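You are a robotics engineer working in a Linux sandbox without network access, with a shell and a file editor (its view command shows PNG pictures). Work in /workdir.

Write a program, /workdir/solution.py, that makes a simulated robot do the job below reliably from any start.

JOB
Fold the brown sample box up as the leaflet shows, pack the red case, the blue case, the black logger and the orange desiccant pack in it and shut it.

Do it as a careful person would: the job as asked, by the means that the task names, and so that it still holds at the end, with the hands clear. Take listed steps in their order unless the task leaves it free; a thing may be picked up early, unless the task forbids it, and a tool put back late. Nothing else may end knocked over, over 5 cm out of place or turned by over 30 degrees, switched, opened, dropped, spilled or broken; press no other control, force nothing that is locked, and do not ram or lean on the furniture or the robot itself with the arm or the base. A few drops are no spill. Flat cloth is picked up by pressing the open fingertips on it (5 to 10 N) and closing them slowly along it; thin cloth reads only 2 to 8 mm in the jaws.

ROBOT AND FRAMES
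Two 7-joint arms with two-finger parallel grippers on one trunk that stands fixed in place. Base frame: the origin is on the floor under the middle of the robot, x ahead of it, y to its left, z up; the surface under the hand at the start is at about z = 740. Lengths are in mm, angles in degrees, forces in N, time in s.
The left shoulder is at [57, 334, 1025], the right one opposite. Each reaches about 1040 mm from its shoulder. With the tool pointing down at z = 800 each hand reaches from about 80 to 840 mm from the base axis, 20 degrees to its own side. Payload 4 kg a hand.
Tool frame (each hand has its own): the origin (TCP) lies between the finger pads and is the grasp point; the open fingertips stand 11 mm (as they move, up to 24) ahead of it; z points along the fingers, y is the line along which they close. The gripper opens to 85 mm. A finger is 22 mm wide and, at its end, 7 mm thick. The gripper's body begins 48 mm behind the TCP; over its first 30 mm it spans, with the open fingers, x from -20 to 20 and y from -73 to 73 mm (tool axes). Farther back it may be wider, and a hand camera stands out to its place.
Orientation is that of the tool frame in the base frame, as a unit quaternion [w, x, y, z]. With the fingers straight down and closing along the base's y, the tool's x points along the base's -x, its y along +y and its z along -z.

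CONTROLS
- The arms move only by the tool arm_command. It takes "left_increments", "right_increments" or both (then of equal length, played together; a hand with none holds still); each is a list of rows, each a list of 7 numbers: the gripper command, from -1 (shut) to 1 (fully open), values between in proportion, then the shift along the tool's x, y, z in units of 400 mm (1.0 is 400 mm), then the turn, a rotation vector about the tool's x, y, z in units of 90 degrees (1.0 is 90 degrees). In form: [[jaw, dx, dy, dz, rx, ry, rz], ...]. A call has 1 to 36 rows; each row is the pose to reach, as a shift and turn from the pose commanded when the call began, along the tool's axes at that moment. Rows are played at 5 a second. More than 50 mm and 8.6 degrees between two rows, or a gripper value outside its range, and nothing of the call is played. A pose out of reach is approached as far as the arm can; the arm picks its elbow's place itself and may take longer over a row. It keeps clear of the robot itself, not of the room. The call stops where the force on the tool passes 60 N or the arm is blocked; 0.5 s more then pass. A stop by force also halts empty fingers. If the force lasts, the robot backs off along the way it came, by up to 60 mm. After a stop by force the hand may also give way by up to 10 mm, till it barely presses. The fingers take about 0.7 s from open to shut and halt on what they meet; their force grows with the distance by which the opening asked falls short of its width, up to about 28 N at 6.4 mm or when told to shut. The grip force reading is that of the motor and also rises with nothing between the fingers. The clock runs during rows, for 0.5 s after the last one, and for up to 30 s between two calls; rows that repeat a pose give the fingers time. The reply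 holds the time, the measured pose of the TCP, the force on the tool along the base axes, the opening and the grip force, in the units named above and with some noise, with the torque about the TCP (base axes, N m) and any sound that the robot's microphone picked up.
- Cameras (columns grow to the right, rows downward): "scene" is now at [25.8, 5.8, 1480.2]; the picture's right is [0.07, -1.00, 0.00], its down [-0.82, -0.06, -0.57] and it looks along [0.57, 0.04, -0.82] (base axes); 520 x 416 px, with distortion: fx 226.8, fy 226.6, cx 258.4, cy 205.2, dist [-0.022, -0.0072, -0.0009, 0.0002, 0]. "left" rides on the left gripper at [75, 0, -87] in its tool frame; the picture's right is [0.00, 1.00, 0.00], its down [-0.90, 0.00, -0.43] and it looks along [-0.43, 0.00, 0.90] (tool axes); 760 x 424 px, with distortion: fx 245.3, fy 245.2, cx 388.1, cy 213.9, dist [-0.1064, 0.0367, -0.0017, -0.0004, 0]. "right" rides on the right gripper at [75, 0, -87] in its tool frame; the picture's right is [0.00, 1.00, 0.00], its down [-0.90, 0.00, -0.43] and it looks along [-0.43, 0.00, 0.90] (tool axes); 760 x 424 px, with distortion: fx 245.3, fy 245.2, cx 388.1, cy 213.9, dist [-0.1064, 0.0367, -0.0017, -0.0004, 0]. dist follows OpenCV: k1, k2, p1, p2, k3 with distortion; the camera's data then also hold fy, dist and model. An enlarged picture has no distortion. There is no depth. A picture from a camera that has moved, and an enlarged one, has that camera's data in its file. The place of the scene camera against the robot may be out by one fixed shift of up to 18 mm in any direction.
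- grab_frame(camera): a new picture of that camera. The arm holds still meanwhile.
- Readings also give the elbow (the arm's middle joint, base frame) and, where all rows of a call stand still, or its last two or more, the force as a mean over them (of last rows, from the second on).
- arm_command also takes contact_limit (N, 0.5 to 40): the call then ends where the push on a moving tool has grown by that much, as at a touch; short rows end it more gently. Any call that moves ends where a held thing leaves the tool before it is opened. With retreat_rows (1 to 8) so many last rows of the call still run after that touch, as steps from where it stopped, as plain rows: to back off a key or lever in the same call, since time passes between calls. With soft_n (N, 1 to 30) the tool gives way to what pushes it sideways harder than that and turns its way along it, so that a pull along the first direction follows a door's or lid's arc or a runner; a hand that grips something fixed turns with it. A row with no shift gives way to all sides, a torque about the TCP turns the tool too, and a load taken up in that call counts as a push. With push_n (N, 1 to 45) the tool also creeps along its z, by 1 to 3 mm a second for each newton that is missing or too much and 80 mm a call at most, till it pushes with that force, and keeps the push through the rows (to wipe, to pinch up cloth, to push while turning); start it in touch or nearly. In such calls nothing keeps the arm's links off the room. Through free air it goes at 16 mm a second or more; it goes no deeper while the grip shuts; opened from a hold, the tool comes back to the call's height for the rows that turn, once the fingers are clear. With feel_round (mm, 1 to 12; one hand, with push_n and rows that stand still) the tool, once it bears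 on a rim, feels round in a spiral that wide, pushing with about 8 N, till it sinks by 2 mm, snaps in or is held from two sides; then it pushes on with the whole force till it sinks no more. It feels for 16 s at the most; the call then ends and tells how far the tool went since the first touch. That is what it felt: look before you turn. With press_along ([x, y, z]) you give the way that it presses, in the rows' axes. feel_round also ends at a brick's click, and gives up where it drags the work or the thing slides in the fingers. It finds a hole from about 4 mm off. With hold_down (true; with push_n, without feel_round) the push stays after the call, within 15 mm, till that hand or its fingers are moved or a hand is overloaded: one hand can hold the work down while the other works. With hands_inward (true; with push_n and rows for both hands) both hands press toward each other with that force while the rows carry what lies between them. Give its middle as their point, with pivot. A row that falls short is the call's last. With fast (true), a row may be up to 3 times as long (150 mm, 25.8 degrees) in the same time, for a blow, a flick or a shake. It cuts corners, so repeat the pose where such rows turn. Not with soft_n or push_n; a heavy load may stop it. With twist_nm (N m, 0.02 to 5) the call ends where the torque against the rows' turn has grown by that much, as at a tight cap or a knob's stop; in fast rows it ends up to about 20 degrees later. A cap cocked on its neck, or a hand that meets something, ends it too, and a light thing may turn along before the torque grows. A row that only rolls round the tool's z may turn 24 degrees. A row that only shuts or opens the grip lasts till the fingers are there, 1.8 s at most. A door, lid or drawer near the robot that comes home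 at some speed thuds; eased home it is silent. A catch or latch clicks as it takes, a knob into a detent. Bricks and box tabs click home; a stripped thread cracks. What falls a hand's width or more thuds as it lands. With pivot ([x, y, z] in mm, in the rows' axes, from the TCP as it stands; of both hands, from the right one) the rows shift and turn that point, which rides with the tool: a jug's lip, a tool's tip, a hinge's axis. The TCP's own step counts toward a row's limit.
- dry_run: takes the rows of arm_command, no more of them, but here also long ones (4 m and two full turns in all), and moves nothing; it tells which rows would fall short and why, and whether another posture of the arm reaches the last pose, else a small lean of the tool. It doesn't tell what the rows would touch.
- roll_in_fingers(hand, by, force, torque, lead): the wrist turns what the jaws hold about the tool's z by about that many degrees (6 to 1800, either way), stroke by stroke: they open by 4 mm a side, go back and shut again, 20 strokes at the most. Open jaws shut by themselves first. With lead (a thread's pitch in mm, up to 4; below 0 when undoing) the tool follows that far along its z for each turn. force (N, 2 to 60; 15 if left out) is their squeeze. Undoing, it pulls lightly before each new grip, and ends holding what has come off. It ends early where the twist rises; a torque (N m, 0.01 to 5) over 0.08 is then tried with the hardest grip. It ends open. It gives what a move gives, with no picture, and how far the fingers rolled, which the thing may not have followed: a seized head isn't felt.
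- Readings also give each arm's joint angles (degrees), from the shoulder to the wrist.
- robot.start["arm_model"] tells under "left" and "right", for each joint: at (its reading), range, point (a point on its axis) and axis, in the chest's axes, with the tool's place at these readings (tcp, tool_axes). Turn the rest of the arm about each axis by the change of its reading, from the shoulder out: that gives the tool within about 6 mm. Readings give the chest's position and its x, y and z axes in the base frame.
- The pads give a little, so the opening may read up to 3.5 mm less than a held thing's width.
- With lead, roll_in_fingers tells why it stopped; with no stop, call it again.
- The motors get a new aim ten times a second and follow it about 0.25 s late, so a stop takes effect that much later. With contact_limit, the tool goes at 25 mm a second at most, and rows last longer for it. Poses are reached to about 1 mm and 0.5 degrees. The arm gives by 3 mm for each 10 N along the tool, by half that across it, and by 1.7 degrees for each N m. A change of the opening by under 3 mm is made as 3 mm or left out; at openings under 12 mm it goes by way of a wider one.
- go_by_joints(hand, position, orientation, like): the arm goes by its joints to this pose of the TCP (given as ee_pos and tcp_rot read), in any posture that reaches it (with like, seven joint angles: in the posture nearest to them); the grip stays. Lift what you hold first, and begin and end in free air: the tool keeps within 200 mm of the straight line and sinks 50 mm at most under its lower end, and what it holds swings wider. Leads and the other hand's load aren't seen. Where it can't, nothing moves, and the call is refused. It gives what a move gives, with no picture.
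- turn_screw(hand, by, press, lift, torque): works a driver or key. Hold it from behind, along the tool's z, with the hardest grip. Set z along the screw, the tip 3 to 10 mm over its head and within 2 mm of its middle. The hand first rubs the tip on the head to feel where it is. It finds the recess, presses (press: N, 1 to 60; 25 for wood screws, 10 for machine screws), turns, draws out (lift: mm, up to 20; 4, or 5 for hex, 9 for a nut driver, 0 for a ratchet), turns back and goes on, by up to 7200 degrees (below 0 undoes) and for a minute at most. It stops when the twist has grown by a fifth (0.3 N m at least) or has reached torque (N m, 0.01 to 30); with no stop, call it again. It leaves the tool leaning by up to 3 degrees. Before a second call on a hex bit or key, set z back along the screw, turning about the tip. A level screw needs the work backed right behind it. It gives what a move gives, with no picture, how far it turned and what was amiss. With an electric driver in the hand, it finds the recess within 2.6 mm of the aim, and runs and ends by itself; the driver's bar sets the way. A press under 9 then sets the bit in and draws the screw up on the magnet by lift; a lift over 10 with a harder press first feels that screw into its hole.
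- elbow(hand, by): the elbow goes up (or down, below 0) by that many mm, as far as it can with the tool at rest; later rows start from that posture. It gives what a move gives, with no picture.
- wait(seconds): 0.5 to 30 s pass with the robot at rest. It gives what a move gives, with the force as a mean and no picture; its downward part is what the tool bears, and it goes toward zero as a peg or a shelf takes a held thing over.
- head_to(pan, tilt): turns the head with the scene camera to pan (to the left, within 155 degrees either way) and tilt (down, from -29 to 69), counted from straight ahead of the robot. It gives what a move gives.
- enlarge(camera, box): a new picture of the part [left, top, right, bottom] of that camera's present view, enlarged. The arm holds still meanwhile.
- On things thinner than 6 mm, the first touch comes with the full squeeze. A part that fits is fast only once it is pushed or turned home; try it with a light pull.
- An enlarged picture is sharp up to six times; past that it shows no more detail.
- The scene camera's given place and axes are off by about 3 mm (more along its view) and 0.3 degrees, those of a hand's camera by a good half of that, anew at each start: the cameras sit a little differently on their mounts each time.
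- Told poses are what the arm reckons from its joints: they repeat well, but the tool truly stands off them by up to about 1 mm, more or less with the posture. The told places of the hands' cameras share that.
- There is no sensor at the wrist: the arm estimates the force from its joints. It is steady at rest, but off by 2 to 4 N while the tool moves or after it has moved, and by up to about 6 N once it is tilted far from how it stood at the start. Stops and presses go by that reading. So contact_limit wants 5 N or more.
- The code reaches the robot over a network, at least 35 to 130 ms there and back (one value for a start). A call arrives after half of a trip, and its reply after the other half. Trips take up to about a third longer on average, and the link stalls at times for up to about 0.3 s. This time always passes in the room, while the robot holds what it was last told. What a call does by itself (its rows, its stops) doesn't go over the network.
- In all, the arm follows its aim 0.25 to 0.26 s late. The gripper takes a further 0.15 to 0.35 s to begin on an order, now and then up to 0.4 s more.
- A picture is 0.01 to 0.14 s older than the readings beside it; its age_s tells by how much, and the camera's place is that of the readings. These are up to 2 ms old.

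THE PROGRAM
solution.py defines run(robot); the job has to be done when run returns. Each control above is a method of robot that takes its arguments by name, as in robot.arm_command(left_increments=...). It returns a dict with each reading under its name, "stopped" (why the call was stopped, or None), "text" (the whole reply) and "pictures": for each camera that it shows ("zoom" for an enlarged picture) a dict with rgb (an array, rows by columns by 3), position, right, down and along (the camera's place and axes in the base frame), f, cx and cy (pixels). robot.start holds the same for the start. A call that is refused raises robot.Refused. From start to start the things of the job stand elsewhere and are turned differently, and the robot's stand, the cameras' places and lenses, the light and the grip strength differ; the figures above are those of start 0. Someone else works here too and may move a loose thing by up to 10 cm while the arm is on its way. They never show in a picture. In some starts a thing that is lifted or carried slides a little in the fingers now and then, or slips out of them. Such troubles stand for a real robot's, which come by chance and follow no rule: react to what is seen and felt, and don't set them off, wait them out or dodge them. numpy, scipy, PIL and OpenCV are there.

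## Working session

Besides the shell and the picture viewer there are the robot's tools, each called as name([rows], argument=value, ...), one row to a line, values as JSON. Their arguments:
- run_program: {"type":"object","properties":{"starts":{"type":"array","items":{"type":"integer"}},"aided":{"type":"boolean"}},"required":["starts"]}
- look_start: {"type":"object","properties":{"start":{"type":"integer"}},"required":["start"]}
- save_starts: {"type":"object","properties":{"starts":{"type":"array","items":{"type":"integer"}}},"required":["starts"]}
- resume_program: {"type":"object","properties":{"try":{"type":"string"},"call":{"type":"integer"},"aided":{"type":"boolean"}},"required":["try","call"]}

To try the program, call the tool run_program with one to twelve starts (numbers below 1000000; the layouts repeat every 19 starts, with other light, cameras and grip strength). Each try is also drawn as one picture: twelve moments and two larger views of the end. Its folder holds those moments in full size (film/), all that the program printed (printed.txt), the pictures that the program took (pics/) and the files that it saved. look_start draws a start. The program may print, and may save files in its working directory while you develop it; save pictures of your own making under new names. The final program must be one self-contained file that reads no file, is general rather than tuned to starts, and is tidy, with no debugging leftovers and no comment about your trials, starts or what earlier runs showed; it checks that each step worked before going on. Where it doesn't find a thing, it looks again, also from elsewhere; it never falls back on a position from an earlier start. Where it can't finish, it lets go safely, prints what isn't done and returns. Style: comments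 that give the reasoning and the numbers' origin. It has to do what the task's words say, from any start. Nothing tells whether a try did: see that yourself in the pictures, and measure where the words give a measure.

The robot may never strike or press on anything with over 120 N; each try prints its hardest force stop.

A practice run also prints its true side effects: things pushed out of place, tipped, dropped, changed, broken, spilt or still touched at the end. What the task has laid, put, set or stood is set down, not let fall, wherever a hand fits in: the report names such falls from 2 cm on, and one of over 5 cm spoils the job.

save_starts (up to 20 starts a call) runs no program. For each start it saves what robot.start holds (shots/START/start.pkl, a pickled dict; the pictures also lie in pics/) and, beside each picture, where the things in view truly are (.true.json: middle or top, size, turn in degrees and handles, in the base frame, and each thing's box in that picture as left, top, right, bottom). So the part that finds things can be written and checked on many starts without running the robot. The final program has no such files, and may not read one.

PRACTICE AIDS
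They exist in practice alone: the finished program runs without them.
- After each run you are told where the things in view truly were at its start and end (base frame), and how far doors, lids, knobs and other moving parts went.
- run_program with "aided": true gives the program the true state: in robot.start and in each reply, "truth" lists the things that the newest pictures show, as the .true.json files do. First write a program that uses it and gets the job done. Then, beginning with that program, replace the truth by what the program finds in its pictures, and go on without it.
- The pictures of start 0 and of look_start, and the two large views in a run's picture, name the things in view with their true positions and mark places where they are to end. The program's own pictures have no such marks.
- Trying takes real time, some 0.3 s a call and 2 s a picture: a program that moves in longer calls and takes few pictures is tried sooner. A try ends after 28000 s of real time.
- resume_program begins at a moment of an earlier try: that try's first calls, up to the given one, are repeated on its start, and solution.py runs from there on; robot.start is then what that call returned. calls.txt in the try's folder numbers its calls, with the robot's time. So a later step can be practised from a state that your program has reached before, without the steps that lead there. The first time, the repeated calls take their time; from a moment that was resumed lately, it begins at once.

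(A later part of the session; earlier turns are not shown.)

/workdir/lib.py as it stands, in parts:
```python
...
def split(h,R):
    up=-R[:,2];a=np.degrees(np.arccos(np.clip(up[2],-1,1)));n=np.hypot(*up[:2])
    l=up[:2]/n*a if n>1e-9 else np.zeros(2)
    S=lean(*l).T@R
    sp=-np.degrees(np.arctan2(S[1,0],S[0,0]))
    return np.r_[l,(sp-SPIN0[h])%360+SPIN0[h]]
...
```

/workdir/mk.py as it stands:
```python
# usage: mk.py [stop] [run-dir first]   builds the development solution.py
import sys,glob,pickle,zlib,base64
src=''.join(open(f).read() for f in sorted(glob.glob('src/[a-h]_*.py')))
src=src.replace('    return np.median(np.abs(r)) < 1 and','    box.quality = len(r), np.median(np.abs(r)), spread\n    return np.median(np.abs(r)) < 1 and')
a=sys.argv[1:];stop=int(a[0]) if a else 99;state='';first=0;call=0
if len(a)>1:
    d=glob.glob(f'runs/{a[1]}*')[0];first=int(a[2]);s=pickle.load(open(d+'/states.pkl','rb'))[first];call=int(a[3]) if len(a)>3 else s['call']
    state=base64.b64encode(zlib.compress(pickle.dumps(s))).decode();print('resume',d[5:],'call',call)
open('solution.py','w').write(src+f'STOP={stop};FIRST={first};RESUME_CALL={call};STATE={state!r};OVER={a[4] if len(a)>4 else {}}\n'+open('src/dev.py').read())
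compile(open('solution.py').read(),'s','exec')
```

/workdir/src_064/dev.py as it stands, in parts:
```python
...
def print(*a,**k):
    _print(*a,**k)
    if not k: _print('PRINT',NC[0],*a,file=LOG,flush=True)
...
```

```bash
cd /workdir && cat src/dev.py st.sh && python3 mk.py 16
```

```text
import sys,pickle,base64,zlib,time
np.set_printoptions(suppress=True,precision=1,linewidth=250)
LOG=open('log.txt','w');TR={};FRESH=set();NC=[RESUME_CALL];PICS=[];LOOKS=[];JOB=[None]
_print=print
def print(*a,**k):
    _print(*a,**k)
    if not k: _print('PRINT',NC[0],*a,file=LOG,flush=True)
def log(*a): print(*a,file=LOG,flush=True)
NAMES={'lid flap':'flap','left lid wing':'far wing','right lid wing':'near wing','orange desiccant pack':'orange pack','':'box'}
def tname(n):
    n=n.replace('brown sample box','').strip()
    return NAMES.get(n,n.replace('left','far').replace('right','near'))
def ab(k): return ''.join(w[0] for w in k.split()) if ' ' in k else k
_call=Arms.call
def call(s,control,**k):
    NC[0]+=1
    r=_call(s,control,**k)
    if control in('grab_frame','enlarge'): PICS.append(NC[0])
    if control!='arm_command' and control!='wait': pass
    LAST.clear()
    for t in r.get('truth') or []:
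        n=tname(t['name']);o=TR.get(n)
        if o and n in('leaflet','goods board',*GOODS) and (norm(np.subtract(o['centre'],t['centre']))>1.8 or abs(wrap(o['yaw']-t['yaw']))>1.5) and (JOB[0].carried or [0])[0]!=n: log('   MOVED',NC[0],n,o['centre'],o['yaw'],'->',t['centre'],t['yaw'],t['tilt'])
    for t in r.get('truth') or []: TR[tname(t['name'])]=t;FRESH.add(tname(t['name']));LAST.add(tname(t['name']))
    if control in('arm_command','go_by_joints'):
        extra=[l for l in r['text'].split('\n') if not l.startswith(('left_','right_','clock','chest','head pan','left joints','right joints','stops so far'))]
        if extra: log('   !',NC[0],str(extra)[:260])
    return r
LAST=set();Arms.call=call
def where():
    f=sys._getframe(2);o=[]
    while f and len(o)<2:
        if f.f_code.co_name not in('move','<lambda>','grip','rise'): o.append(f'{f.f_code.co_name}:{f.f_lineno}')
        f=f.f_back
    return '<'.join(o)
_move=Arms.move
def move(s,hand,*a,**k):
    try: return _move(s,hand,*a,**k)
    finally:
        j=JOB[0];e=j.box.frame()[:3,:3].T@(s.pose(hand)[:3,3]-s.aim[hand][:3,3]);o=OTHER[hand]
        log(f"{NC[0]} {where()} {hand[0].upper()}{j.tip_now(hand)} e{e} F{j.force(hand)} w{s.opening(hand):.0f}/{s.opening(o):.0f}"+(f" hF{j.force(o).round()}" if j.holder and j.holder[0]==o else '')+' | '+' '.join(f"{ab(k)}={TR[k]['now']:.0f}" for k in sorted(LAST) if abs(TR[k].get('now',0))>1.5))
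Arms.move=move
_play=Arms.play
def play(s,rows,**k):
    r=_play(s,rows,**k)
    if len(rows)>1: log(NC[0],'PLAY',*[f"{h[0].upper()}{s.pose(h)[:3,3]} e{(s.pose(h)-s.aim[h])[:3,3]} F{s.force(h)}" for h in rows],truepose() if 'box' in LAST else '')
    return r
Arms.play=play
def truepose():
    b=TR['box'];yaw=wrap(b['yaw']+180);p=np.array(b['centre'][:2])
    if b['tilt']>2: p=p+np.array([-sin(yaw),cos(yaw)])*81.5*(1-cos(b['tilt']))
    return np.r_[p,yaw]
def report(j,tag):
    b=j.box;o=f"{NC[0]} {tag} at {np.array([b['x'],b['y'],wrap(b['yaw'])])}"
    if 'box' in FRESH: o+=f" ERR{np.array([b['x'],b['y'],wrap(b['yaw'])])-truepose()}"
    q=getattr(b,'quality',None)
    if q:o+=f" n{q[0]} r{q[1]:.2f}"
    for k in list(PANELS)[1:]:
        t=TR[k]['now'] if k in FRESH else None
        if abs(b[k])>2 or (t and abs(t)>2): o+=f" {ab(k)}={b[k]:.0f}"+('' if t is None else f"/{t:.0f}"+('*' if abs(t-b[k])>6 else ''))
    log(o)
_look=Bench.look
def look(s,*a,**k):
    FRESH.clear();n=len(PICS);before=dict(s.box.values);t0=time.process_time();w=where()
    try: _look(s,*a,**k)
    finally:
        report(s,f'LOOK {w} {time.process_time()-t0:.1f}s')
        LOOKS.append(dict(call=NC[0],where=w,args=a,expected=k,pics=list(range(n,len(PICS))),before=before,after=dict(s.box.values),lid_down=s.box.lid_down,truth={k:TR[k] for k in FRESH},cams={k:(dict(c.values),c.green) for k,c in s.cameras.items()}))
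        pickle.dump(LOOKS,open('looks.pkl','wb'))
Bench.look=look
def logged(f):
    def g(view,name,*a):
        r=f(view,name,*a);t=TR.get(name) if name in LAST else None
        log(f"{NC[0]} FIND {f.__name__[5:]} {name} {np.array(r) if r else None}"+(f" true {t['centre']} {t['yaw']} tilt {t['tilt']}" if t else ''));return r
    return g
find_thing,find_fallen=logged(find_thing),logged(find_fallen)
def state(j):
    d={k:v for k,v in j.__dict__.items() if k not in('arms','box','cameras','overview','seen')}
    if j.room is not None: d['room']=np.uint8(j.room.clip(0,40).round())
    return dict(d=d,box=dict(j.box.values),lid_down=j.box.lid_down,cams={k:(dict(c.values),c.green) for k,c in j.cameras.items()},aim=dict(j.arms.aim),jaws=dict(j.arms.jaws),
      ov=j.overview and {k:getattr(j.overview,k) for k in('focal','centre','told','shape')},call=NC[0])
def run(robot):
    j=JOB[0]=Packer(robot);S={}
    if STATE:
        s=pickle.loads(zlib.decompress(base64.b64decode(STATE)));j.__dict__.update(s['d']);j.room=np.float32(j.room);j.box.values.update(s['box']);j.box.lid_down=s['lid_down']
        for k,(v,g) in s['cams'].items(): j.cameras[k].values.update(v);j.cameras[k].green=g
        j.arms.aim,j.arms.jaws=s['aim'],s['jaws'];j.overview=View.__new__(View);j.overview.__dict__.update(s['ov']);j.overview.camera=j.cameras['scene']
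    if STATE and s['call']!=RESUME_CALL:
        j.arms.aim={h:j.arms.pose(h) for h in HANDS};j.arms.jaws={h:j.arms.opening(h) for h in HANDS};j.holder=None;j.box.values.update(OVER);j.recover(list(OVER))
    try:
        for i,(name,step,*args) in enumerate(steps(j)):
            if i<FIRST or (STOP==50 and i not in(0,1,17)): continue
            S[i]=state(j);pickle.dump(S,open('states.pkl','wb'))
            if i>=STOP: break
            log('=====',i,name,'call',NC[0],'t',j.arms.state.get('clock'));ok=attempt(j,name,step,*args);report(j,'DONE')
            if not ok: raise Failed('gave up')
            if i==0: log('edge',j.table_edge,'places',*[np.array(j.best_place(w)) for w in(FIRST_WORK,TRAY_WORK,LID_WORK)]);cv2.imwrite('room.png',np.uint8(j.room.clip(0,60)*4))
        print('finished',NC[0])
    except Failed as e:
        log('FAILED',e);print('FAILED',i,name,e,NC[0])
#!/bin/bash
# st.sh run step [drop-regex] [lines]
r=$(ls -d runs/$1* | tail -1)
awk "/===== $2 /{p=1} /===== $(($2+1)) /{p=0} p" $r/log.txt | sed -E "s/\[ +/[/g; s/ +/ /g; s/ (${3:-fbe|ffe|nbe|nfe|fs|ns})=-?[0-9]+(\/-?[0-9]+\*?)?//g; s/<(until|attempt|run):[0-9]+//; s/ hF\[[^]]*\]//" | grep -v '^[0-9]* settle' | cut -c1-${5:-190} | sed -n "${4:-1,45}p"
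```

run_program(starts=[965,954], aided=true)

```text
start 965: the program ran to its end; ended at 820 s after 473 calls; force stops 0; side effects: box lid is still touched; picture: runs/072_start965/film.png
truly, at the start (base frame, mm): brown sample box middle [358.0, -205.0, 741.0], turned 172.0 degrees; red case middle [588.0, 73.0, 755.0], turned 97.0 degrees; brown sample box inside top [358.0, -206.0, 743.0], turned 172.0 degrees; blue case middle [516.0, 68.0, 755.0], turned 90.0 degrees; black logger middle [445.0, 64.0, 754.0], turned 96.0 degrees; orange desiccant pack middle [373.0, 59.0, 755.0], turned 92.0 degrees; leaflet middle [656.0, -283.0, 873.0], turned -104.0 degrees; brown sample box left side middle [473.0, -220.0, 741.0], turned to 0.0 degrees (shut 90.0, open 0.0); brown sample box left back ear middle [458.0, -325.0, 741.0], turned to 0.0 degrees (shut 90.0, open 0.0); manifold y valve middle [532.0, 329.0, 785.0], turned 90.0 degrees; brown sample box left front ear middle [487.0, -114.0, 741.0], turned to -0.0 degrees (shut 90.0, open 0.0); brown sample box back wall middle [344.0, -309.0, 741.0], turned to -0.0 degrees (shut 90.0, open 0.0); goods board middle [480.0, 66.0, 743.0], turned 94.0 degrees; brown sample box front wall middle [373.0, -100.0, 741.0], turned to -0.0 degrees (shut 90.0, open 0.0); brown sample box left lid wing middle [434.0, -426.0, 741.0], turned to 0.0 degrees (shut 90.0, open 0.0); manifold y valve middle [532.0, 401.0, 785.0], turned 90.0 degrees
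truly, at the end (base frame, mm): brown sample box middle [331.0, -194.0, 785.0], turned -180.0 degrees; brown sample box inside top [331.0, -197.0, 785.0], turned -180.0 degrees; orange desiccant pack middle [373.0, 59.0, 755.0], turned 92.0 degrees; brown sample box lid middle [332.0, -388.0, 741.0], turned to 0.1 degrees (shut 90.0, open 0.0); brown sample box right lid wing middle [227.0, -392.0, 742.0], turned to 1.1 degrees (shut 90.0, open 0.0); brown sample box lid flap middle [333.0, -477.0, 757.0], turned to 51.0 degrees (shut 90.0, open 0.0); brown sample box back wall middle [331.0, -288.0, 741.0], turned to 32.0 degrees (shut 90.0, open 0.0); brown sample box right back ear middle [266.0, -276.0, 762.0], turned to 84.2 degrees (shut 90.0, open 0.0); brown sample box left lid wing middle [417.0, -391.0, 760.0], turned to 95.0 degrees (shut 90.0, open 0.0); brown sample box left back ear middle [396.0, -275.0, 763.0], turned to 84.7 degrees (shut 90.0, open 0.0); brown sample box right side middle [239.0, -208.0, 805.0], turned to 89.5 degrees (shut 90.0, open 0.0); brown sample box left side middle [422.0, -207.0, 805.0], turned to 89.5 degrees (shut 90.0, open 0.0); brown sample box wall top middle [330.0, -153.0, 867.0], turned to 92.4 degrees (shut 90.0, open 0.0); brown sample box inner wall middle [330.0, -144.0, 845.0], turned to 86.8 degrees (shut 90.0, open 0.0); brown sample box front wall middle [330.0, -138.0, 849.0], turned to 89.4 degrees (shut 90.0, open 0.0); leaflet middle [656.0, -283.0, 873.0], turned -104.0 degrees
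truly, parts that move: brown sample box left side turns from 90 (shut) to 0 (open) degrees: 0 at the start, 0 to 150.8 on the way, 89.5 at the end; brown sample box left back ear turns from 90 (shut) to 0 (open) degrees: 0 at the start, -44.4 to 144.5 on the way, 84.7 at the end; brown sample box left front ear turns from 90 (shut) to 0 (open) degrees: -0 at the start, -44.5 to 146.6 on the way, 89.6 at the end; brown sample box back wall turns from 90 (shut) to 0 (open) degrees: -0 at the start, -1.1 to 80.6 on the way, 32 at the end; brown sample box front wall turns from 90 (shut) to 0 (open) degrees: -0 at the start, -0.2 to 90.6 on the way, 89.4 at the end; brown sample box left lid wing turns from 90 (shut) to 0 (open) degrees: 0 at the start, 0 to 160 on the way, 95 at the end; brown sample box lid flap turns from 90 (shut) to 0 (open) degrees: 0 at the start, -2.1 to 98.8 on the way, 51 at the end; brown sample box lid turns from 90 (shut) to 0 (open) degrees: 0 at the start, -0.7 to 12.2 on the way, 0.1 at the end
folding the near wing: the left hand was stopped: stopped in row 2 (left hand): the arm was blocked; the commanded pose is now the measured one
folding the near wing: the left hand was stopped: stopped in row 2 (left hand): the arm was blocked; the commanded pose is now the measured one
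Could not fold the lid's near wing: folding the near wing did not work.
Could not fold the lid's near wing: folding the near wing did not work.
FAILED 15 fold the lid's near wing gave up 473

start 954: the program ran to its end; ended at 651 s after 341 calls; force stops 0; side effects: box lid is still touched; picture: runs/072_start954/film.png
truly, at the start (base frame, mm): brown sample box middle [470.0, -161.0, 741.0], turned -156.0 degrees; red case middle [733.0, 135.0, 755.0], turned 82.0 degrees; brown sample box inside top [470.0, -162.0, 743.0], turned -156.0 degrees; blue case middle [662.0, 148.0, 755.0], turned 75.0 degrees; black logger middle [592.0, 162.0, 754.0], turned 81.0 degrees; orange desiccant pack middle [521.0, 175.0, 755.0], turned 77.0 degrees; brown sample box left side middle [575.0, -114.0, 741.0], turned to 0.0 degrees (shut 90.0, open 0.0); brown sample box back wall middle [513.0, -257.0, 741.0], turned to -0.0 degrees (shut 90.0, open 0.0); brown sample box left back ear middle [618.0, -210.0, 741.0], turned to 0.0 degrees (shut 90.0, open 0.0); brown sample box front wall middle [427.0, -64.0, 741.0], turned to -0.0 degrees (shut 90.0, open 0.0); brown sample box left front ear middle [532.0, -15.0, 741.0], turned to -0.0 degrees (shut 90.0, open 0.0); brown sample box wall top middle [416.0, -39.0, 741.0], turned to -0.0 degrees (shut 90.0, open 0.0); brown sample box right side middle [364.0, -207.0, 741.0], turned to 0.0 degrees (shut 90.0, open 0.0); brown sample box inner wall middle [405.0, -14.0, 741.0], turned to 0.0 degrees (shut 90.0, open 0.0); brown sample box right back ear middle [407.0, -304.0, 741.0], turned to 0.0 degrees (shut 90.0, open 0.0); brown sample box right front ear middle [321.0, -109.0, 741.0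], turned to -0.0 degrees (shut 90.0, open 0.0)
truly, at the end (base frame, mm): brown sample box middle [425.0, -143.0, 785.0], turned -179.0 degrees; brown sample box inside top [425.0, -145.0, 785.0], turned -179.0 degrees; black logger middle [592.0, 162.0, 754.0], turned 81.0 degrees; orange desiccant pack middle [521.0, 175.0, 755.0], turned 77.0 degrees; brown sample box lid middle [428.0, -337.0, 741.0], turned to 0.1 degrees (shut 90.0, open 0.0); brown sample box right lid wing middle [343.0, -341.0, 760.0], turned to 97.1 degrees (shut 90.0, open 0.0); brown sample box left lid wing middle [513.0, -338.0, 760.0], turned to 95.2 degrees (shut 90.0, open 0.0); brown sample box lid flap middle [429.0, -425.0, 757.0], turned to 53.2 degrees (shut 90.0, open 0.0); brown sample box back wall middle [426.0, -236.0, 741.0], turned to 31.9 degrees (shut 90.0, open 0.0); brown sample box right back ear middle [361.0, -225.0, 762.0], turned to 84.3 degrees (shut 90.0, open 0.0); brown sample box left back ear middle [491.0, -223.0, 763.0], turned to 84.9 degrees (shut 90.0, open 0.0); brown sample box right side middle [333.0, -157.0, 805.0], turned to 89.5 degrees (shut 90.0, open 0.0); brown sample box left side middle [517.0, -154.0, 805.0], turned to 89.5 degrees (shut 90.0, open 0.0); brown sample box wall top middle [424.0, -101.0, 867.0], turned to 92.8 degrees (shut 90.0, open 0.0); brown sample box inner wall middle [424.0, -92.0, 845.0], turned to 86.3 degrees (shut 90.0, open 0.0); brown sample box front wall middle [424.0, -86.0, 849.0], turned to 89.4 degrees (shut 90.0, open 0.0)
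truly, parts that move: brown sample box left side turns from 90 (shut) to 0 (open) degrees: 0 at the start, 0 to 146.6 on the way, 89.5 at the end; brown sample box back wall turns from 90 (shut) to 0 (open) degrees: -0 at the start, -1.7 to 81.3 on the way, 31.9 at the end; brown sample box left back ear turns from 90 (shut) to 0 (open) degrees: 0 at the start, -27.9 to 144.7 on the way, 84.9 at the end; brown sample box front wall turns from 90 (shut) to 0 (open) degrees: -0 at the start, -0.2 to 90.5 on the way, 89.4 at the end; brown sample box left front ear turns from 90 (shut) to 0 (open) degrees: -0 at the start, -27.9 to 145.7 on the way, 89.6 at the end; brown sample box wall top turns from 90 (shut) to 0 (open) degrees: -0 at the start, -3.2 to 95 on the way, 92.8 at the end; brown sample box right side turns from 90 (shut) to 0 (open) degrees: 0 at the start, 0 to 155.6 on the way, 89.5 at the end; brown sample box inner wall turns from 90 (shut) to 0 (open) degrees: 0 at the start, 0 to 125.5 on the way, 86.3 at the end
finished 341
```

```bash
cd /workdir && grep -n '^edge' runs/072_start965/log.txt; ./st.sh 072_start965 15 'fbe|ffe|nbe|nfe|fs|ns|fw|wt|iw|bw|flap' 1,95 170
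```

```text
9:edge 196.0 places [ 380.  -230.     0.6] [ 340.  -258.     2.6] [ 332.  -178.     3.1]
===== 15 fold the lid's near wing call 331 t 600.2
332 brace:857<fold:1315 L[0.5 -212.2 5.9] e[5.1 -8. 28.6] F[2.2 0.2 26.8] w0/0 |
333 brace:857<fold:1315 L[0.5 -212.2 5.9] e[7.8 -8.9 28.6] F[4.3 -1.8 25.9] w0/0 |
334 go:798<crack:1018 R[124.3 -240.2 87.1] e[-0.4 -0.7 -0.7] F[-0.4 0.1 -0.1] w0/0 |
335 go:804<crack:1018 R[-118.2 -217.4 18.4] e[-0.5 -0.1 -0.5] F[-0.1 0.7 -0.5] w34/0 |
336 crack:1020<fold:1317 R[-117.2 -216.9 5.8] e[-0.5 0.3 -0.1] F[0.1 1.1 2.9] w34/0 |
337 crack:1024<fold:1317 R[-113. -216.9 5.4] e[-6. 0.4 -1.1] F[-16.7 -0.4 0.9] w37/0 |
338 crack:1034<fold:1317 R[-92.6 -216.9 33.2] e[-0.2 0.4 -0.5] F[-0.8 1.4 -2. ] w34/0 |
340 crack:1039<fold:1317 R[-124. -217.3 44.1] e[-0.3 -0. -1.3] F[-0.4 2.4 -0.6] w34/0 |
341 nudge:864<crack:1043 L[0.4 -212.5 6.1] e[12.5 -9.1 28.7] F[8.9 -3.3 24.4] w0/34 |
 ! 342 ['stopped in row 2 (left hand): the arm was blocked; the commanded pose is now the measured one']
342 nudge:864<crack:1043 L[0.2 -212.2 6.9] e[0. 0. 0.] F[0.3 -1. 0.9] w0/34 |
PRINT 342 folding the near wing: the left hand was stopped: stopped in row 2 (left hand): the arm was blocked; the commanded pose is now the measured one
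343 let_go:874<let_go:1602 L[0.4 -211.8 206.1] e[0.1 0.4 -1.7] F[-0. -0.9 -0.9] w0/34 |
344 let_go:874<let_go:1602 R[-123.8 -216.6 212.4] e[-0.2 0.8 -0.2] F[-0.1 1.5 -1.9] w34/0 |
345 go:804<park:811 R[-0. -229.6 189.6] e[0.1 0.3 -0.5] F[0.1 1.5 -0.2] w34/0 |
346 go:804<level_tray:1333 L[-0.6 -20.1 99.5] e[-0.7 -0.1 -0.6] F[-0.1 -1.9 -1.1] w0/34 |
347 level_tray:1334<recover:1113 L[-0.4 69.8 98.8] e[-0.4 -0.2 -1.3] F[-0.5 -2.2 -0.8] w0/34 |
348 go:798<park:811 L[-0.1 69.7 206.8] e[-0.2 -0.3 -0.7] F[0.2 -0.8 -2.1] w0/34 |
349 go:804<park:811 L[-1.1 230.3 189. ] e[-1. 0.4 -1.1] F[0.1 -1.4 -0.2] w0/34 |
353 LOOK recover:1115 0.6s at [330. -182.2 0.1] ERR[-2. -1.2 0.1] n407 r0.40 nw=-4/0
354 go:804<park:811 R[-0.3 -379.8 190.3] e[-0.3 0.1 0.2] F[0. 1.9 -0.9] w34/0 |
355 go:798<hold_lid:1290 L[0. 228.6 200.5] e[0.6 -0.7 0.1] F[0.4 -1.4 -3.1] w0/34 |
356 go:804<hold_lid:1290 L[1.5 -145.8 121.5] e[1.5 -0.3 0.7] F[0.2 -0.7 0. ] w0/34 |
359 hold_lid:1291<fold:1314 L[1.3 -209.6 10.1] e[1.3 -0.1 0.1] F[0.1 -0.4 0.2] w0/34 |
360 press:816<hold_lid:1292 L[1.1 -211.2 15. ] e[1.1 -1.2 -0.1] F[0.5 -0.3 -2.3] w0/34 |
361 press:820<hold_lid:1292 L[1.5 -211.5 5.9] e[1.4 -1.3 9.8] F[-1. 3.7 10.1] w0/34 |
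362 press:820<hold_lid:1292 L[1.8 -212.4 5.7] e[1.7 -2.2 21.2] F[-3.3 10.4 22.7] w0/34 |
365 LOOK hold_lid:1294<fold:1314 0.5s at [329.8 -182.6 0.3] ERR[-2.2 0.1 0.3] n256 r0.27
366 brace:857<fold:1315 L[1.1 -212.1 6. ] e[8.6 -10.8 22.4] F[6.7 -8.2 16.4] w0/34 |
367 brace:857<fold:1315 L[1. -212.1 5.7] e[7.7 -4.4 27.3] F[1.5 6.6 26.1] w0/34 |
368 brace:857<fold:1315 L[1. -212. 6.] e[10.9 -9.9 26.5] F[6.9 -4.6 22.1] w0/34 |
369 go:804<crack:1018 R[-118.1 -216.2 19.3] e[-0.2 0.9 0.3] F[1.1 2.9 -1.1] w34/0 |
370 crack:1020<fold:1317 R[-117.4 -216.8 6.1] e[-0.5 0.4 1.2] F[0.5 1.6 0.7] w34/0 |
371 crack:1024<fold:1317 R[-112.4 -216.7 6.1] e[-5.2 0.5 0.5] F[-15.9 2.2 -2.4] w37/0 |
372 crack:1034<fold:1317 R[-92. -216.9 33.3] e[0.2 0.3 0.2] F[0.3 2.3 -2.2] w34/0 |
374 crack:1039<fold:1317 R[-123.9 -216.6 46.1] e[-0.1 0.6 0.9] F[-0.8 1.7 -2.7] w34/0 |
375 nudge:864<crack:1043 L[0.8 -211.9 6. ] e[15.5 -9.7 26.5] F[10.7 -5.6 20.9] w0/34 |
376 nudge:864<crack:1043 L[-3.2 -210.8 6.3] e[16.5 -8.6 26.8] F[13. -4.3 21.7] w0/34 |
377 nudge:864<crack:1043 L[-7.4 -210.1 5.9] e[17.2 -8. 26.5] F[13.3 -2.1 21.7] w0/34 |
378 nudge:864<crack:1043 L[-12.6 -209.8 6. ] e[17. -7.7 26.6] F[13.4 -1.6 21.5] w0/34 |
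381 LOOK measure:1120<fold:1318 0.7s at [329.3 -182.2 0.4] ERR[-2.7 0.4 0.4] n201 r0.29
382 brace:857<fold:1315 L[-12.8 -210.1 5.9] e[10.3 -6.7 28.4] F[6.6 4.5 27. ] w0/34 |
383 brace:857<fold:1315 L[-12.9 -210.1 6.1] e[9.3 -10.6 27.2] F[7.1 -3.4 21.9] w0/34 |
384 brace:857<fold:1315 L[-12.9 -210.1 5.9] e[8. -8.1 28.7] F[4.8 2.2 25.9] w0/34 |
385 go:798<crack:1018 R[-124.7 -216.3 93. ] e[-0.9 1.1 0.4] F[-0.1 2.2 -2.3] w34/0 |
386 go:804<crack:1018 R[-118.1 -215.7 19.3] e[-0.4 1.4 0.3] F[0.2 1.8 -0.8] w34/0 |
388 crack:1020<fold:1317 R[-116.5 -218.7 6. ] e[0.3 -1.5 0.6] F[0.1 0.8 0.9] w34/0 |
389 crack:1024<fold:1317 R[-112.3 -218.5 5.9] e[-5.2 -1.2 -0.1] F[-17. 0.4 -1.6] w37/0 |
390 crack:1034<fold:1317 R[-91.8 -217.9 33.4] e[0.4 -0.7 -0.3] F[-1.1 1.9 -1.9] w34/0 |
392 crack:1039<fold:1317 R[-123.1 -218.3 45.6] e[0.6 -1. 0.2] F[0.5 1.2 -0.9] w34/0 |
393 nudge:864<crack:1043 L[-12.7 -210.1 5.9] e[13. -8.1 28.7] F[7.8 2. 25.5] w0/34 |
394 nudge:864<crack:1043 L[-12.8 -210.2 5.9] e[17.8 -8.1 28.7] F[12.4 0. 24.5] w0/34 |
 ! 395 ['stopped in row 2 (left hand): the arm was blocked; the commanded pose is now the measured one']
395 nudge:864<crack:1043 L[-17. -210.1 7. ] e[0. 0. 0.] F[-0.4 -1.4 -1.1] w0/34 |
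PRINT 395 folding the near wing: the left hand was stopped: stopped in row 2 (left hand): the arm was blocked; the commanded pose is now the measured one
396 let_go:874<let_go:1602 L[-16.3 -209.3 207.2] e[0.7 0.8 -0.6] F[-0.7 -1.6 -1.5] w0/34 |
397 let_go:874<let_go:1602 R[-123.6 -218. 212.4] e[-0.6 0.6 -0.2] F[0.2 2.5 -2.1] w34/0 |
398 go:804<park:811 R[-0.2 -229.6 190.1] e[-0.3 0.3 0. ] F[0.4 1.5 0.1] w34/0 |
399 go:804<level_tray:1333 L[-0.3 -20.1 99.5] e[-0.3 -0. -0.6] F[-0.7 -1.6 -1.2] w0/34 |
400 level_tray:1334<recover:1113 L[0.2 70.3 99.3] e[0.2 0.4 -0.8] F[0.1 -2.3 -1. ] w0/34 |
401 go:798<park:811 L[-0.1 70.5 206.5] e[-0.2 0.5 -0.9] F[-1.6 0.2 -2. ] w0/34 |
402 go:804<park:811 L[-0.9 230.3 189.2] e[-0.9 0.3 -0.9] F[-0.4 -1.6 -0.8] w0/34 |
406 LOOK recover:1115 0.6s at [329.9 -182. 0.1] ERR[-2.1 -1. 0.1] n393 r0.43 nw=-5/1*
PRINT 406 Could not fold the lid's near wing: folding the near wing did not work.
407 let_go:874<let_go:1602 L[-2. 229.8 210.1] e[-0.1 -0.1 -0.2] F[0.1 -1.2 -2.5] w0/34 |
408 let_go:874<let_go:1602 R[0.8 -230.5 210.8] e[-0.2 -0.3 0.5] F[-0.2 1.9 -1.9] w34/0 |
409 go:804<park:811 R[0.1 -229.7 190.5] e[0. 0.3 0.4] F[-0.2 1.9 -0.1] w34/0 |
410 go:804<park:811 L[0.3 229.3 189.3] e[0.4 -0.7 -0.7] F[-0.3 -0.3 -0.4] w0/34 |
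413 LOOK recover:1115 0.4s at [329.9 -181.9 0. ] ERR[-2.1 -0.9 0. ] n393 r0.38 nw=-6/1*
414 go:804<park:811 R[-0.2 -379. 190.6] e[-0.3 1. 0.5] F[0.2 2.5 -0.7] w34/0 |
415 go:798<hold_lid:1290 L[0.1 229.6 200.4] e[0.2 -0.4 0.1] F[0.3 -1.2 -3.1] w0/34 |
416 go:804<hold_lid:1290 L[1.4 -146. 121.8] e[1.2 -0.5 0.9] F[-0.6 -1.4 -0.7] w0/34 |
419 hold_lid:1291<fold:1314 L[0.1 -210. 10.1] e[0.1 -0.5 0.1] F[-0.7 -1.6 0.4] w0/34 |
420 press:816<hold_lid:1292 L[0. -210.7 15.1] e[-0. -0.7 0.1] F[0.2 -0.4 -2.2] w0/34 |
421 press:820<hold_lid:1292 L[0.9 -211.6 6.3] e[0.8 -1.5 10.2] F[-3.3 3.4 10.6] w0/34 |
422 press:820<hold_lid:1292 L[1. -212.4 5.7] e[0.9 -2.2 21. ] F[-4.8 9.8 23.2] w0/34 |
425 LOOK hold_lid:1294<fold:1314 0.6s at [329.6 -182.3 0.3] ERR[-2.4 0.3 0.3] n252 r0.28
426 brace:857<fold:1315 L[-0. -211.8 5.9] e[8.4 -10. 21.9] F[5.6 -7.2 17.8] w0/34 |
427 brace:857<fold:1315 L[0. -211.9 5.6] e[8.2 -4.7 25.8] F[2.5 6.4 27.2] w0/34 |
428 brace:857<fold:1315 L[-0. -211.8 5.8] e[10.2 -9.9 24.5] F[7.2 -4.8 20.8] w0/34 |
429 go:804<crack:1018 R[-118.5 -215.7 19.6] e[-0.7 1.4 0.6] F[-0.2 2.2 -0.1] w34/0 |
431 crack:1020<fold:1317 R[-116.7 -217.5 5.8] e[0. -0.3 0.4] F[0. 1.5 4.5] w34/0 |
432 crack:1024<fold:1317 R[-112.5 -217.2 5.8] e[-5.4 -0.1 -0.2] F[-15.7 2. 2.3] w37/0 |
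433 crack:1034<fold:1317 R[-92. -218.3 32.1] e[0.3 -1.1 -1.3] F[-1. 1.2 -1.4] w34/0 |
435 crack:1039<fold:1317 R[-123.6 -218. 43.8] e[0.2 -0.7 -1. ] F[-0.1 1.4 -0.8] w34/0 |
436 nudge:864<crack:1043 L[-1.7 -210.9 6.1] e[13.4 -9. 24.8] F[10.1 -4.6 19.8] w0/34 |
437 nudge:864<crack:1043 L[-5.7 -209.6 6.1] e[14.3 -7.8 24.8] F[11. -2.7 19.8] w0/34 |
438 nudge:864<crack:1043 L[-9.8 -209.3 6. ] e[15.2 -7.5 24.7] F[11. -2.5 19.2] w0/34 |
439 nudge:864<crack:1043 L[-14.3 -208.6 6. ] e[15.7 -6.9 24.7] F[11.4 -1.2 21. ] w0/34 |
442 LOOK measure:1120<fold:1318 0.5s at [329.1 -182. 0.4] ERR[-1.9 -0.4 0.4] n199 r0.29
443 brace:857<fold:1315 L[-14.1 -209. 5.9] e[10.7 -6.3 26.8] F[6.3 2.5 25.3] w0/34 |
444 brace:857<fold:1315 L[-14.2 -209. 6. ] e[9.8 -8.6 26.6] F[6.3 -1.3 23.4] w0/34 |
445 go:798<crack:1018 R[-123.2 -217.8 91.9] e[0.4 -0.3 -0.7] F[0.2 1.9 -1.4] w34/0 |
446 go:804<crack:1018 R[-118.1 -217.3 18.2] e[-0.3 -0.2 -0.7] F[-0.7 1.9 -0.3] w34/0 |
```

```bash
cd /workdir && ./st.sh 072_start954 15 'fbe|ffe|nbe|nfe|fs|ns|fw|wt|iw|bw|flap' 1,12 170; for r in runs/064_*; do echo $r $(grep '^edge' $r/log.txt | cut -c1-10); ./st.sh ${r#runs/} 15 'fbe|ffe|nbe|nfe|fs|ns|fw|wt|iw|bw|flap' 1,200 150 | grep -E 'crack:[0-9]+<fold|LOOK' | grep -v '^[0-9]* go' | head -8 | sed -E 's/crack:[0-9]+<fold:[0-9]+//'; done
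```

```text
===== 15 fold the lid's near wing call 306 t 577.0
307 brace:857<fold:1315 L[1.3 -210.1 7.4] e[5.6 -9.2 24.2] F[2.7 -2.7 22.9] w0/0 |
308 brace:857<fold:1315 L[1.2 -210.1 7.3] e[7.5 -7.5 26.2] F[3.8 0.4 25.7] w0/0 |
309 go:798<crack:1018 R[125.6 -239.4 87.8] e[1. -0.3 -0.1] F[-2.8 -1.9 -1.6] w0/0 |
310 go:804<crack:1018 R[-116.5 -217.1 19.4] e[1.3 0.1 0.5] F[-1.4 -2.9 -0.4] w34/0 |
312 crack:1020<fold:1317 R[-116.9 -216.5 6. ] e[-0.1 0.7 1.4] F[-3.2 -3. 2.5] w34/0 |
313 crack:1024<fold:1317 R[-109.5 -216.5 6. ] e[-2.6 0.6 0.7] F[-5.6 -3.1 2.1] w36/0 |
314 crack:1024<fold:1317 R[-107.7 -216.5 5.9] e[-5.9 0.6 0.1] F[-16.2 -3.3 1. ] w36/0 |
 ! 315 ['stopped in row 3 (right hand): the held thing left the tool; the commanded pose is now the measured one']
317 crack:1034<fold:1317 R[-95.1 -216.2 34.7] e[-7.4 0.9 2.5] F[-21.5 -5.2 9.6] w39/0 | nw=41
319 crack:1039<fold:1317 R[-122.9 -216.9 47.4] e[0.8 0.4 0.1] F[-2.3 -1.4 1.2] w34/0 | nw=20
322 LOOK measure:1120<fold:1318 0.5s at [425. -131.2 0.9] ERR[0.2 -0.6 -0.1] n185 r0.25 nw=19/20
runs/064_start214 edge 344.0
365  R[-122.6 -216.7 7.6] e[0. 0.1 2.4] F[0.3 1.1 7.6] w22/0 |
366  R[-117.3 -216.5 7.6] e[-4.4 0.3 1.7] F[-8.9 -2.2 7.5] w24/0 |
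367  R[-117. -216.5 7.6] e[-6. 0.3 1.2] F[-11.1 -2.7 4.9] w24/0 |
368  R[-116.5 -216.5 7.5] e[-6.9 0.3 0.7] F[-14.7 -3. 5.4] w25/0 |
369  R[-95.3 -217.2 32.1] e[0.1 -0.3 -0.1] F[1.6 1.7 1.2] w22/0 |
371  R[-129.5 -217.3 44.9] e[0.2 -0.5 0.2] F[0.5 0.6 0.4] w22/0 |
374 LOOK measure:1088<fold:1285 0.6s at [479.5 -95.5 -0. ] ERR[-0.5 0.4 -0. ] n229 r0.28
377  R[-122.8 -216.5 7.6] e[-0.1 0.4 2.5] F[1.4 -1. 6. ] w22/0 |
runs/064_start215 edge 200.0
341  R[-124.1 -216.5 9.6] e[-1.2 0.3 4.2] F[-3. -2.3 16.9] w22/0 |
342  R[-115.4 -215.2 10. ] e[-2.5 1.5 1.6] F[-7.2 0.4 7.3] w23/0 |
343  R[-114.1 -215.4 10. ] e[-5.1 1.4 1.1] F[-16.7 -1.4 7.5] w24/0 |
344  R[-101.1 -215.5 38.7] e[-6.6 1.2 2.6] F[-19.1 -2.3 11. ] w24/0 | nw=47
346  R[-130.9 -215.8 50.6] e[-1.2 1. -0.5] F[-2.2 0. -0.6] w22/0 | nw=24
349 LOOK measure:1088<fold:1285 0.5s at [362. -166.2 1.1] ERR[-0.8 0.7 0.1] n216 r0.24 nw=25/24
357 LOOK measure:1088<fold:1289 0.6s at [362.2 -166.4 1.4] ERR[-0.6 0.5 0.4] n266 r0.30 nw=92/95
runs/064_start217 edge 292.0
314  R[-122.8 -217.1 7.2] e[0. -0.3 3. ] F[-4. 0.7 7.4] w22/0 |
315  R[-115.4 -216.9 7.1] e[-2.5 -0.3 2.2] F[-9.6 0.5 6.4] w23/0 |
316  R[-115. -217. 7.] e[-4.9 -0.3 1.7] F[-15.9 0.1 4.5] w24/0 |
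319  R[-95.6 -216.2 33. ] e[-0.4 0.6 0.2] F[-3.1 1.3 -1.3] w21/0 |
321  R[-130.5 -216.5 44.9] e[-0.7 0.3 0. ] F[-1.2 2.2 -0.7] w21/0 |
324 LOOK measure:1088<fold:1285 0.7s at [424.3 -134.7 0.2] ERR[-0.7 -0.1 0.2] n231 r0.22
327  R[-122.8 -217.1 7.3] e[-0.1 -0.3 2.7] F[-4.2 -0.9 5.8] w21/0 |
328  R[-115.4 -216.9 7.6] e[-2.5 -0.1 2.4] F[-12. -2.1 3.4] w22/0 |
runs/064_start218 edge 296.0
330  R[-122.5 -216.3 7.3] e[0.4 0.5 2.1] F[-0.6 1.1 5.8] w22/0 |
331  R[-115.9 -216. 7. ] e[-2.8 0.8 1.1] F[-8.6 0.2 6. ] w24/0 |
332  R[-115.5 -216. 7. ] e[-3.9 0.8 0.7] F[-11.3 0.6 3.4] w24/0 |
333  R[-115.4 -216.1 7. ] e[-5.3 0.8 0.2] F[-15. -0.7 4. ] w24/0 |
336  R[-95.4 -217. 33.4] e[0. -0.1 0. ] F[-0.7 2.5 -1.8] w21/0 |
338  R[-129.7 -216.8 46.1] e[0.2 0. 0.7] F[0.9 0.8 -1.6] w21/0 |
341 LOOK measure:1088<fold:1285 0.8s at [414.1 -145.4 0.7] ERR[0.3 -0.8 -0.3] n205 r0.24
344  R[-122.9 -216.3 7.1] e[-0.2 0.5 2.3] F[-0.8 0. 4.6] w21/0 |
runs/064_start219 edge 248.0
357  R[-124. -216.2 9.6] e[-1.1 0.5 3.6] F[-1.7 -7.9 11.5] w22/0 |
358  R[-115.4 -215.3 10.1] e[-2.4 1.4 1.2] F[-2.8 -1.6 5.6] w23/0 |
359  R[-114.4 -215.6 9.7] e[-7.1 1.1 0.4] F[-13. -7.1 8.2] w24/0 |
360  R[-101.9 -215.4 36. ] e[-8.2 1.2 1.2] F[-16.2 -4.9 8.2] w24/0 | nw=42
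362  R[-129.7 -216.2 47.5] e[-0. 0.6 -1. ] F[0.6 -4. 0.5] w22/0 | nw=21
365 LOOK measure:1088<fold:1285 0.5s at [421.8 -135.5 0.5] ERR[1. 0.1 -0.5] n248 r0.29 nw=22/21
373 LOOK measure:1088<fold:1289 0.5s at [422. -135.4 1.1] ERR[1.2 0.2 0.1] n294 r0.43 nw=90/95
runs/064_start220 edge 248.0
336  R[-123.5 -216.1 9.6] e[-0.8 0.6 4.8] F[-2.1 -4.9 12.8] w22/0 | lid=2
337  R[-115.1 -215.6 10.1] e[-2.3 1.1 2.5] F[-9.3 -3.2 3.9] w23/0 | lid=2
338  R[-114.7 -215.6 10.1] e[-3.4 1.1 2. ] F[-10.9 -3. 4.3] w23/0 | lid=2
339  R[-114.5 -215.5 9.8] e[-4.6 1.2 1.3] F[-13.8 -4.2 2.3] w24/0 | lid=2
340  R[-101.4 -215.6 37.9] e[-6.3 1.1 2. ] F[-16.5 -3.6 6.3] w24/0 | lid=2 nw=46
342  R[-129.7 -216.7 51.1] e[-0.1 0.2 0.4] F[-1.2 -0.3 -1.8] w22/0 | nw=24
345 LOOK measure:1088<fold:1285 0.5s at [411.4 -138.2 0.6] ERR[-0.4 0.4 -0.4] n190 r0.22 nw=23/24
353 LOOK measure:1088<fold:1289 0.5s at [411.3 -138.3 0.8] ERR[-0.5 0.4 -0.2] n264 r0.26 nw=91/94
runs/064_start221 edge 172.0
376  R[-123.6 -216.9 10. ] e[-0.8 -0.2 4.5] F[-1.3 -4.2 14.6] w22/0 |
377  R[-115.3 -216. 9.9] e[-2.4 0.7 1.2] F[-8. 1.6 6.2] w23/0 |
378  R[-115. -216.1 9.9] e[-4.1 0.6 0.7] F[-12.1 1.3 6.6] w23/0 |
379  R[-114.4 -215.8 10.1] e[-5. 0.9 0.4] F[-14.4 0.5 3.3] w24/0 |
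380  R[-101.3 -216.1 38.2] e[-6.4 0.7 1.7] F[-15.2 -3.8 7.9] w24/0 | nw=46
382  R[-129.8 -217. 50.2] e[-0.1 -0.2 -0.5] F[-1.2 -1.3 -1.7] w22/0 | nw=24
385 LOOK measure:1088<fold:1285 0.5s at [425.6 -134.3 0.1] ERR[-0.4 1.3 0.1] n195 r0.28 nw=27/24
393 LOOK measure:1088<fold:1289 0.6s at [425.9 -134.6 0.3] ERR[0.9 1.1 0.3] n259 r0.31 nw=93/96
runs/064_start223 edge 248.0
322  R[-124.1 -216.5 9.6] e[-1.2 0.3 5.1] F[-0.2 -0.8 12.1] w22/0 |
323  R[-115.1 -215.4 9.8] e[-2.1 1.3 2.3] F[-3.1 1.3 2.2] w22/0 |
324  R[-114.3 -215.4 9.6] e[-5.5 1.3 1.6] F[-11.8 0.2 2.7] w24/0 |
325  R[-101.1 -215.6 38.4] e[-6.7 1.1 3.6] F[-13.7 -0.9 5.8] w24/0 | nw=47
327  R[-130.4 -216.5 51.9] e[-0.5 0.4 0.9] F[1.4 1. -3.5] w22/0 | nw=24
330 LOOK measure:1088<fold:1285 0.5s at [409.9 -144.3 0.9] ERR[-0.8 0.3 -0.1] n192 r0.25 nw=24/24
338 LOOK measure:1088<fold:1289 0.7s at [410.2 -144.7 1.1] ERR[-0.6 -0.1 0.1] n237 r0.24 nw=90/94
runs/064_start224 edge 200.0
327  R[-123.1 -217.1 9.6] e[-0.2 -0.3 5.1] F[-5.2 -3.4 13.4] w22/0 |
328  R[-120.9 -217.3 9.5] e[-7.6 -0.5 2.2] F[-28.5 -2.8 4.6] w25/0 |
329  R[-104.7 -218.1 35.3] e[-5. -1.3 2.5] F[-20.1 -3. 6. ] w24/0 | nw=40
331  R[-129.2 -217.3 48.7] e[0.5 -0.4 1.2] F[-2.1 -1.5 0.5] w22/0 | nw=19
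334 LOOK measure:1088<fold:1285 0.5s at [332.4 -172.6 1.2] ERR[-0.4 0.8 0.2] n163 r0.21 nw=19/19
342 LOOK measure:1088<fold:1289 0.7s at [333.5 -172.7 1.5] ERR[-0.3 0.6 0.5] n213 r0.28 nw=86/93*
runs/064_start225 edge 176.0
358  R[-122.4 -216. 7.2] e[0.3 0.7 2.1] F[0.4 0.5 3. ] w22/0 | lid=2
359  R[-116.1 -215.5 7.1] e[-3.2 1.2 1.4] F[-8.9 -1.2 3.2] w23/0 | lid=2
360  R[-115.8 -215.6 7.2] e[-4.6 1.2 1. ] F[-12. -0.9 0.5] w24/0 | lid=2
361  R[-115.8 -215.6 7.4] e[-6. 1.1 0.7] F[-14.2 -0.8 0.5] w24/0 | lid=2
364  R[-102.3 -215.7 36.2] e[-6.5 1. 3.6] F[-17.6 -0.5 8.9] w24/0 | lid=2 nw=43
366  R[-130.1 -216.3 49.2] e[-0.3 0.5 0.5] F[1.6 0.9 -1.9] w22/0 | lid=2 nw=21
369 LOOK measure:1088<fold:1285 0.5s at [403.9 -145.8 1.2] ERR[0.1 -0.2 0.2] n187 r0.22 nw=20/21
377 LOOK measure:1088<fold:1289 0.7s at [404.1 -146.2 1.3] ERR[0.3 -0.6 0.3] n244 r0.27 nw=86/95*
runs/064_start226 edge 200.0
325  R[-123.2 -216.1 9.9] e[-0.3 0.6 3. ] F[-2. -6.4 16.9] w22/0 |
326  R[-115.2 -215.4 10.3] e[-2.2 1.2 0.4] F[-8.6 -3.5 8. ] w23/0 |
327  R[-114.8 -215.5 10.3] e[-3.5 1.2 -0.1] F[-11.4 -3.7 7.8] w23/0 |
328  R[-114.6 -215.5 10.1] e[-4.7 1.2 -0.7] F[-14. -3.2 4.9] w24/0 |
329  R[-100.8 -215.3 39. ] e[-5.7 1.4 1.1] F[-16.1 -6. 12.5] w24/0 | nw=48
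331  R[-129.2 -217.1 49.4] e[0.5 -0.2 -2. ] F[-0.5 -2.8 1.5] w22/0 | nw=24
334 LOOK measure:1088<fold:1285 0.6s at [389.7 -150.2 1. ] ERR[-0.1 0.4 0. ] n226 r0.26 nw=26/24
342 LOOK measure:1088<fold:1289 0.5s at [390. -150.6 1.3] ERR[0.2 0.1 0.3] n286 r0.27 nw=94/97
runs/064_start227 edge 240.0
324  R[-123.8 -215.9 9.7] e[-0.9 0.8 5.2] F[-1.9 -2.8 13.9] w22/0 |
325  R[-115.8 -215.7 10. ] e[-2.7 1.1 2.6] F[-7.1 -1.1 6.4] w23/0 |
326  R[-114.9 -215.6 10.1] e[-5.1 1.2 2.2] F[-11.5 -2.4 7.4] w24/0 |
327  R[-114.4 -215.6 9.8] e[-6.1 1.1 1.5] F[-15.1 -1.9 3.3] w25/0 |
328  R[-102. -215.9 37.1] e[-7.7 0.7 2.9] F[-19.7 -4.3 8.2] w26/0 | nw=44
330  R[-130.2 -217.1 50.5] e[-0.4 -0.3 0.7] F[1.6 0.2 -1.7] w22/0 | nw=22
333 LOOK measure:1088<fold:1285 0.5s at [436. -125.7 0.5] ERR[-1. -0.1 0.5] n201 r0.22 nw=24/22
341 LOOK measure:1088<fold:1289 0.5s at [436.4 -126. 0.7] ERR[-0.6 -0.4 0.7] n263 r0.29 nw=92/95
```

```bash
cd /workdir && cat > cr.py <<'EOF'
import re,sys,glob,numpy as np
for f in sorted(sum((glob.glob(f'runs/{p}*/log.txt') for p in sys.argv[1:]),[])):
    L=open(f).read().split('\n');o=[];step=None
    for i,l in enumerate(L):
        if l.startswith('====='): step=int(l.split()[1])
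        if l.startswith('edge'): o.append(l[:10])
        if re.match(r'\d+ go:\d+<crack',l) or re.match(r'\d+ settle',l):
            v=[np.array(x.split(),float) for x in re.findall(r'\[([^\]]*)\]',l)]
            if 'go:' in l: nom=v[0][2]-v[1][2]-10
            j=i+1
            while L[j].startswith('   '): j+=1
            if re.match(r'\d+ crack',L[j]):
                w=[np.array(x.split(),float) for x in re.findall(r'\[([^\]]*)\]',L[j])]
                o.append(f'{step}:{w[0][2]-nom:+.1f}')
    print(f[5:-8],*o)
EOF
python3 cr.py 064 070 072
```

```text
064_start214 edge 344.0 2:-3.1 4:-0.7 9:-0.5 12:-0.9 14:-0.9 15:-0.8 15:-0.9 15:-1.4 15:-1.3 15:-1.1 15:-1.0
064_start215 edge 200.0 2:+0.3 2:+0.1 4:-0.7 9:-0.8 12:-0.7 14:-0.6 15:+1.2
064_start217 edge 292.0 2:-3.2 4:-1.0 9:-0.6 12:-0.6 14:-1.0 15:-1.3 15:-1.1
064_start218 edge 296.0 2:-3.4 4:-0.9 9:-0.7 12:-0.8 14:-0.6 15:-1.0 15:-1.4
064_start219 edge 248.0 2:+0.4 4:-1.1 9:-0.8 12:-0.8 14:-1.1 15:+1.1
064_start220 edge 248.0 2:+0.3 4:-0.7 9:-0.7 12:-0.5 14:-0.9 15:+1.2
064_start221 edge 172.0 2:+0.3 4:-1.0 9:-0.7 12:-0.7 14:-0.8 15:+1.6
064_start223 edge 248.0 2:+0.5 4:-1.5 9:-0.6 12:-0.8 14:-1.0 15:+1.2
064_start224 edge 200.0 2:-0.0 4:-1.0 9:-0.7 12:-0.9 14:-0.8 15:+1.3
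064_start225 edge 176.0 2:-3.4 4:-1.1 9:-1.5 12:-0.8 14:-1.0 15:-1.2
064_start226 edge 200.0 2:+0.4 4:-1.0 9:-0.6 12:-0.7 14:-1.0 15:+1.4
064_start227 edge 240.0 2:+0.4 4:-0.7 9:-0.5 12:-0.8 14:-0.7 15:+1.3
070_start214 15:-2.9 15:-3.0
072_start954 edge 292.0 2:-3.4 4:-0.8 9:-0.2 12:-0.8 14:-0.8 15:-2.9
072_start965 edge 196.0 2:+0.2 4:-1.7 9:-0.6 12:-1.2 14:-1.4 15:-3.1 15:-2.9 15:-2.9 15:-3.2 15:-2.8 15:-2.9
```

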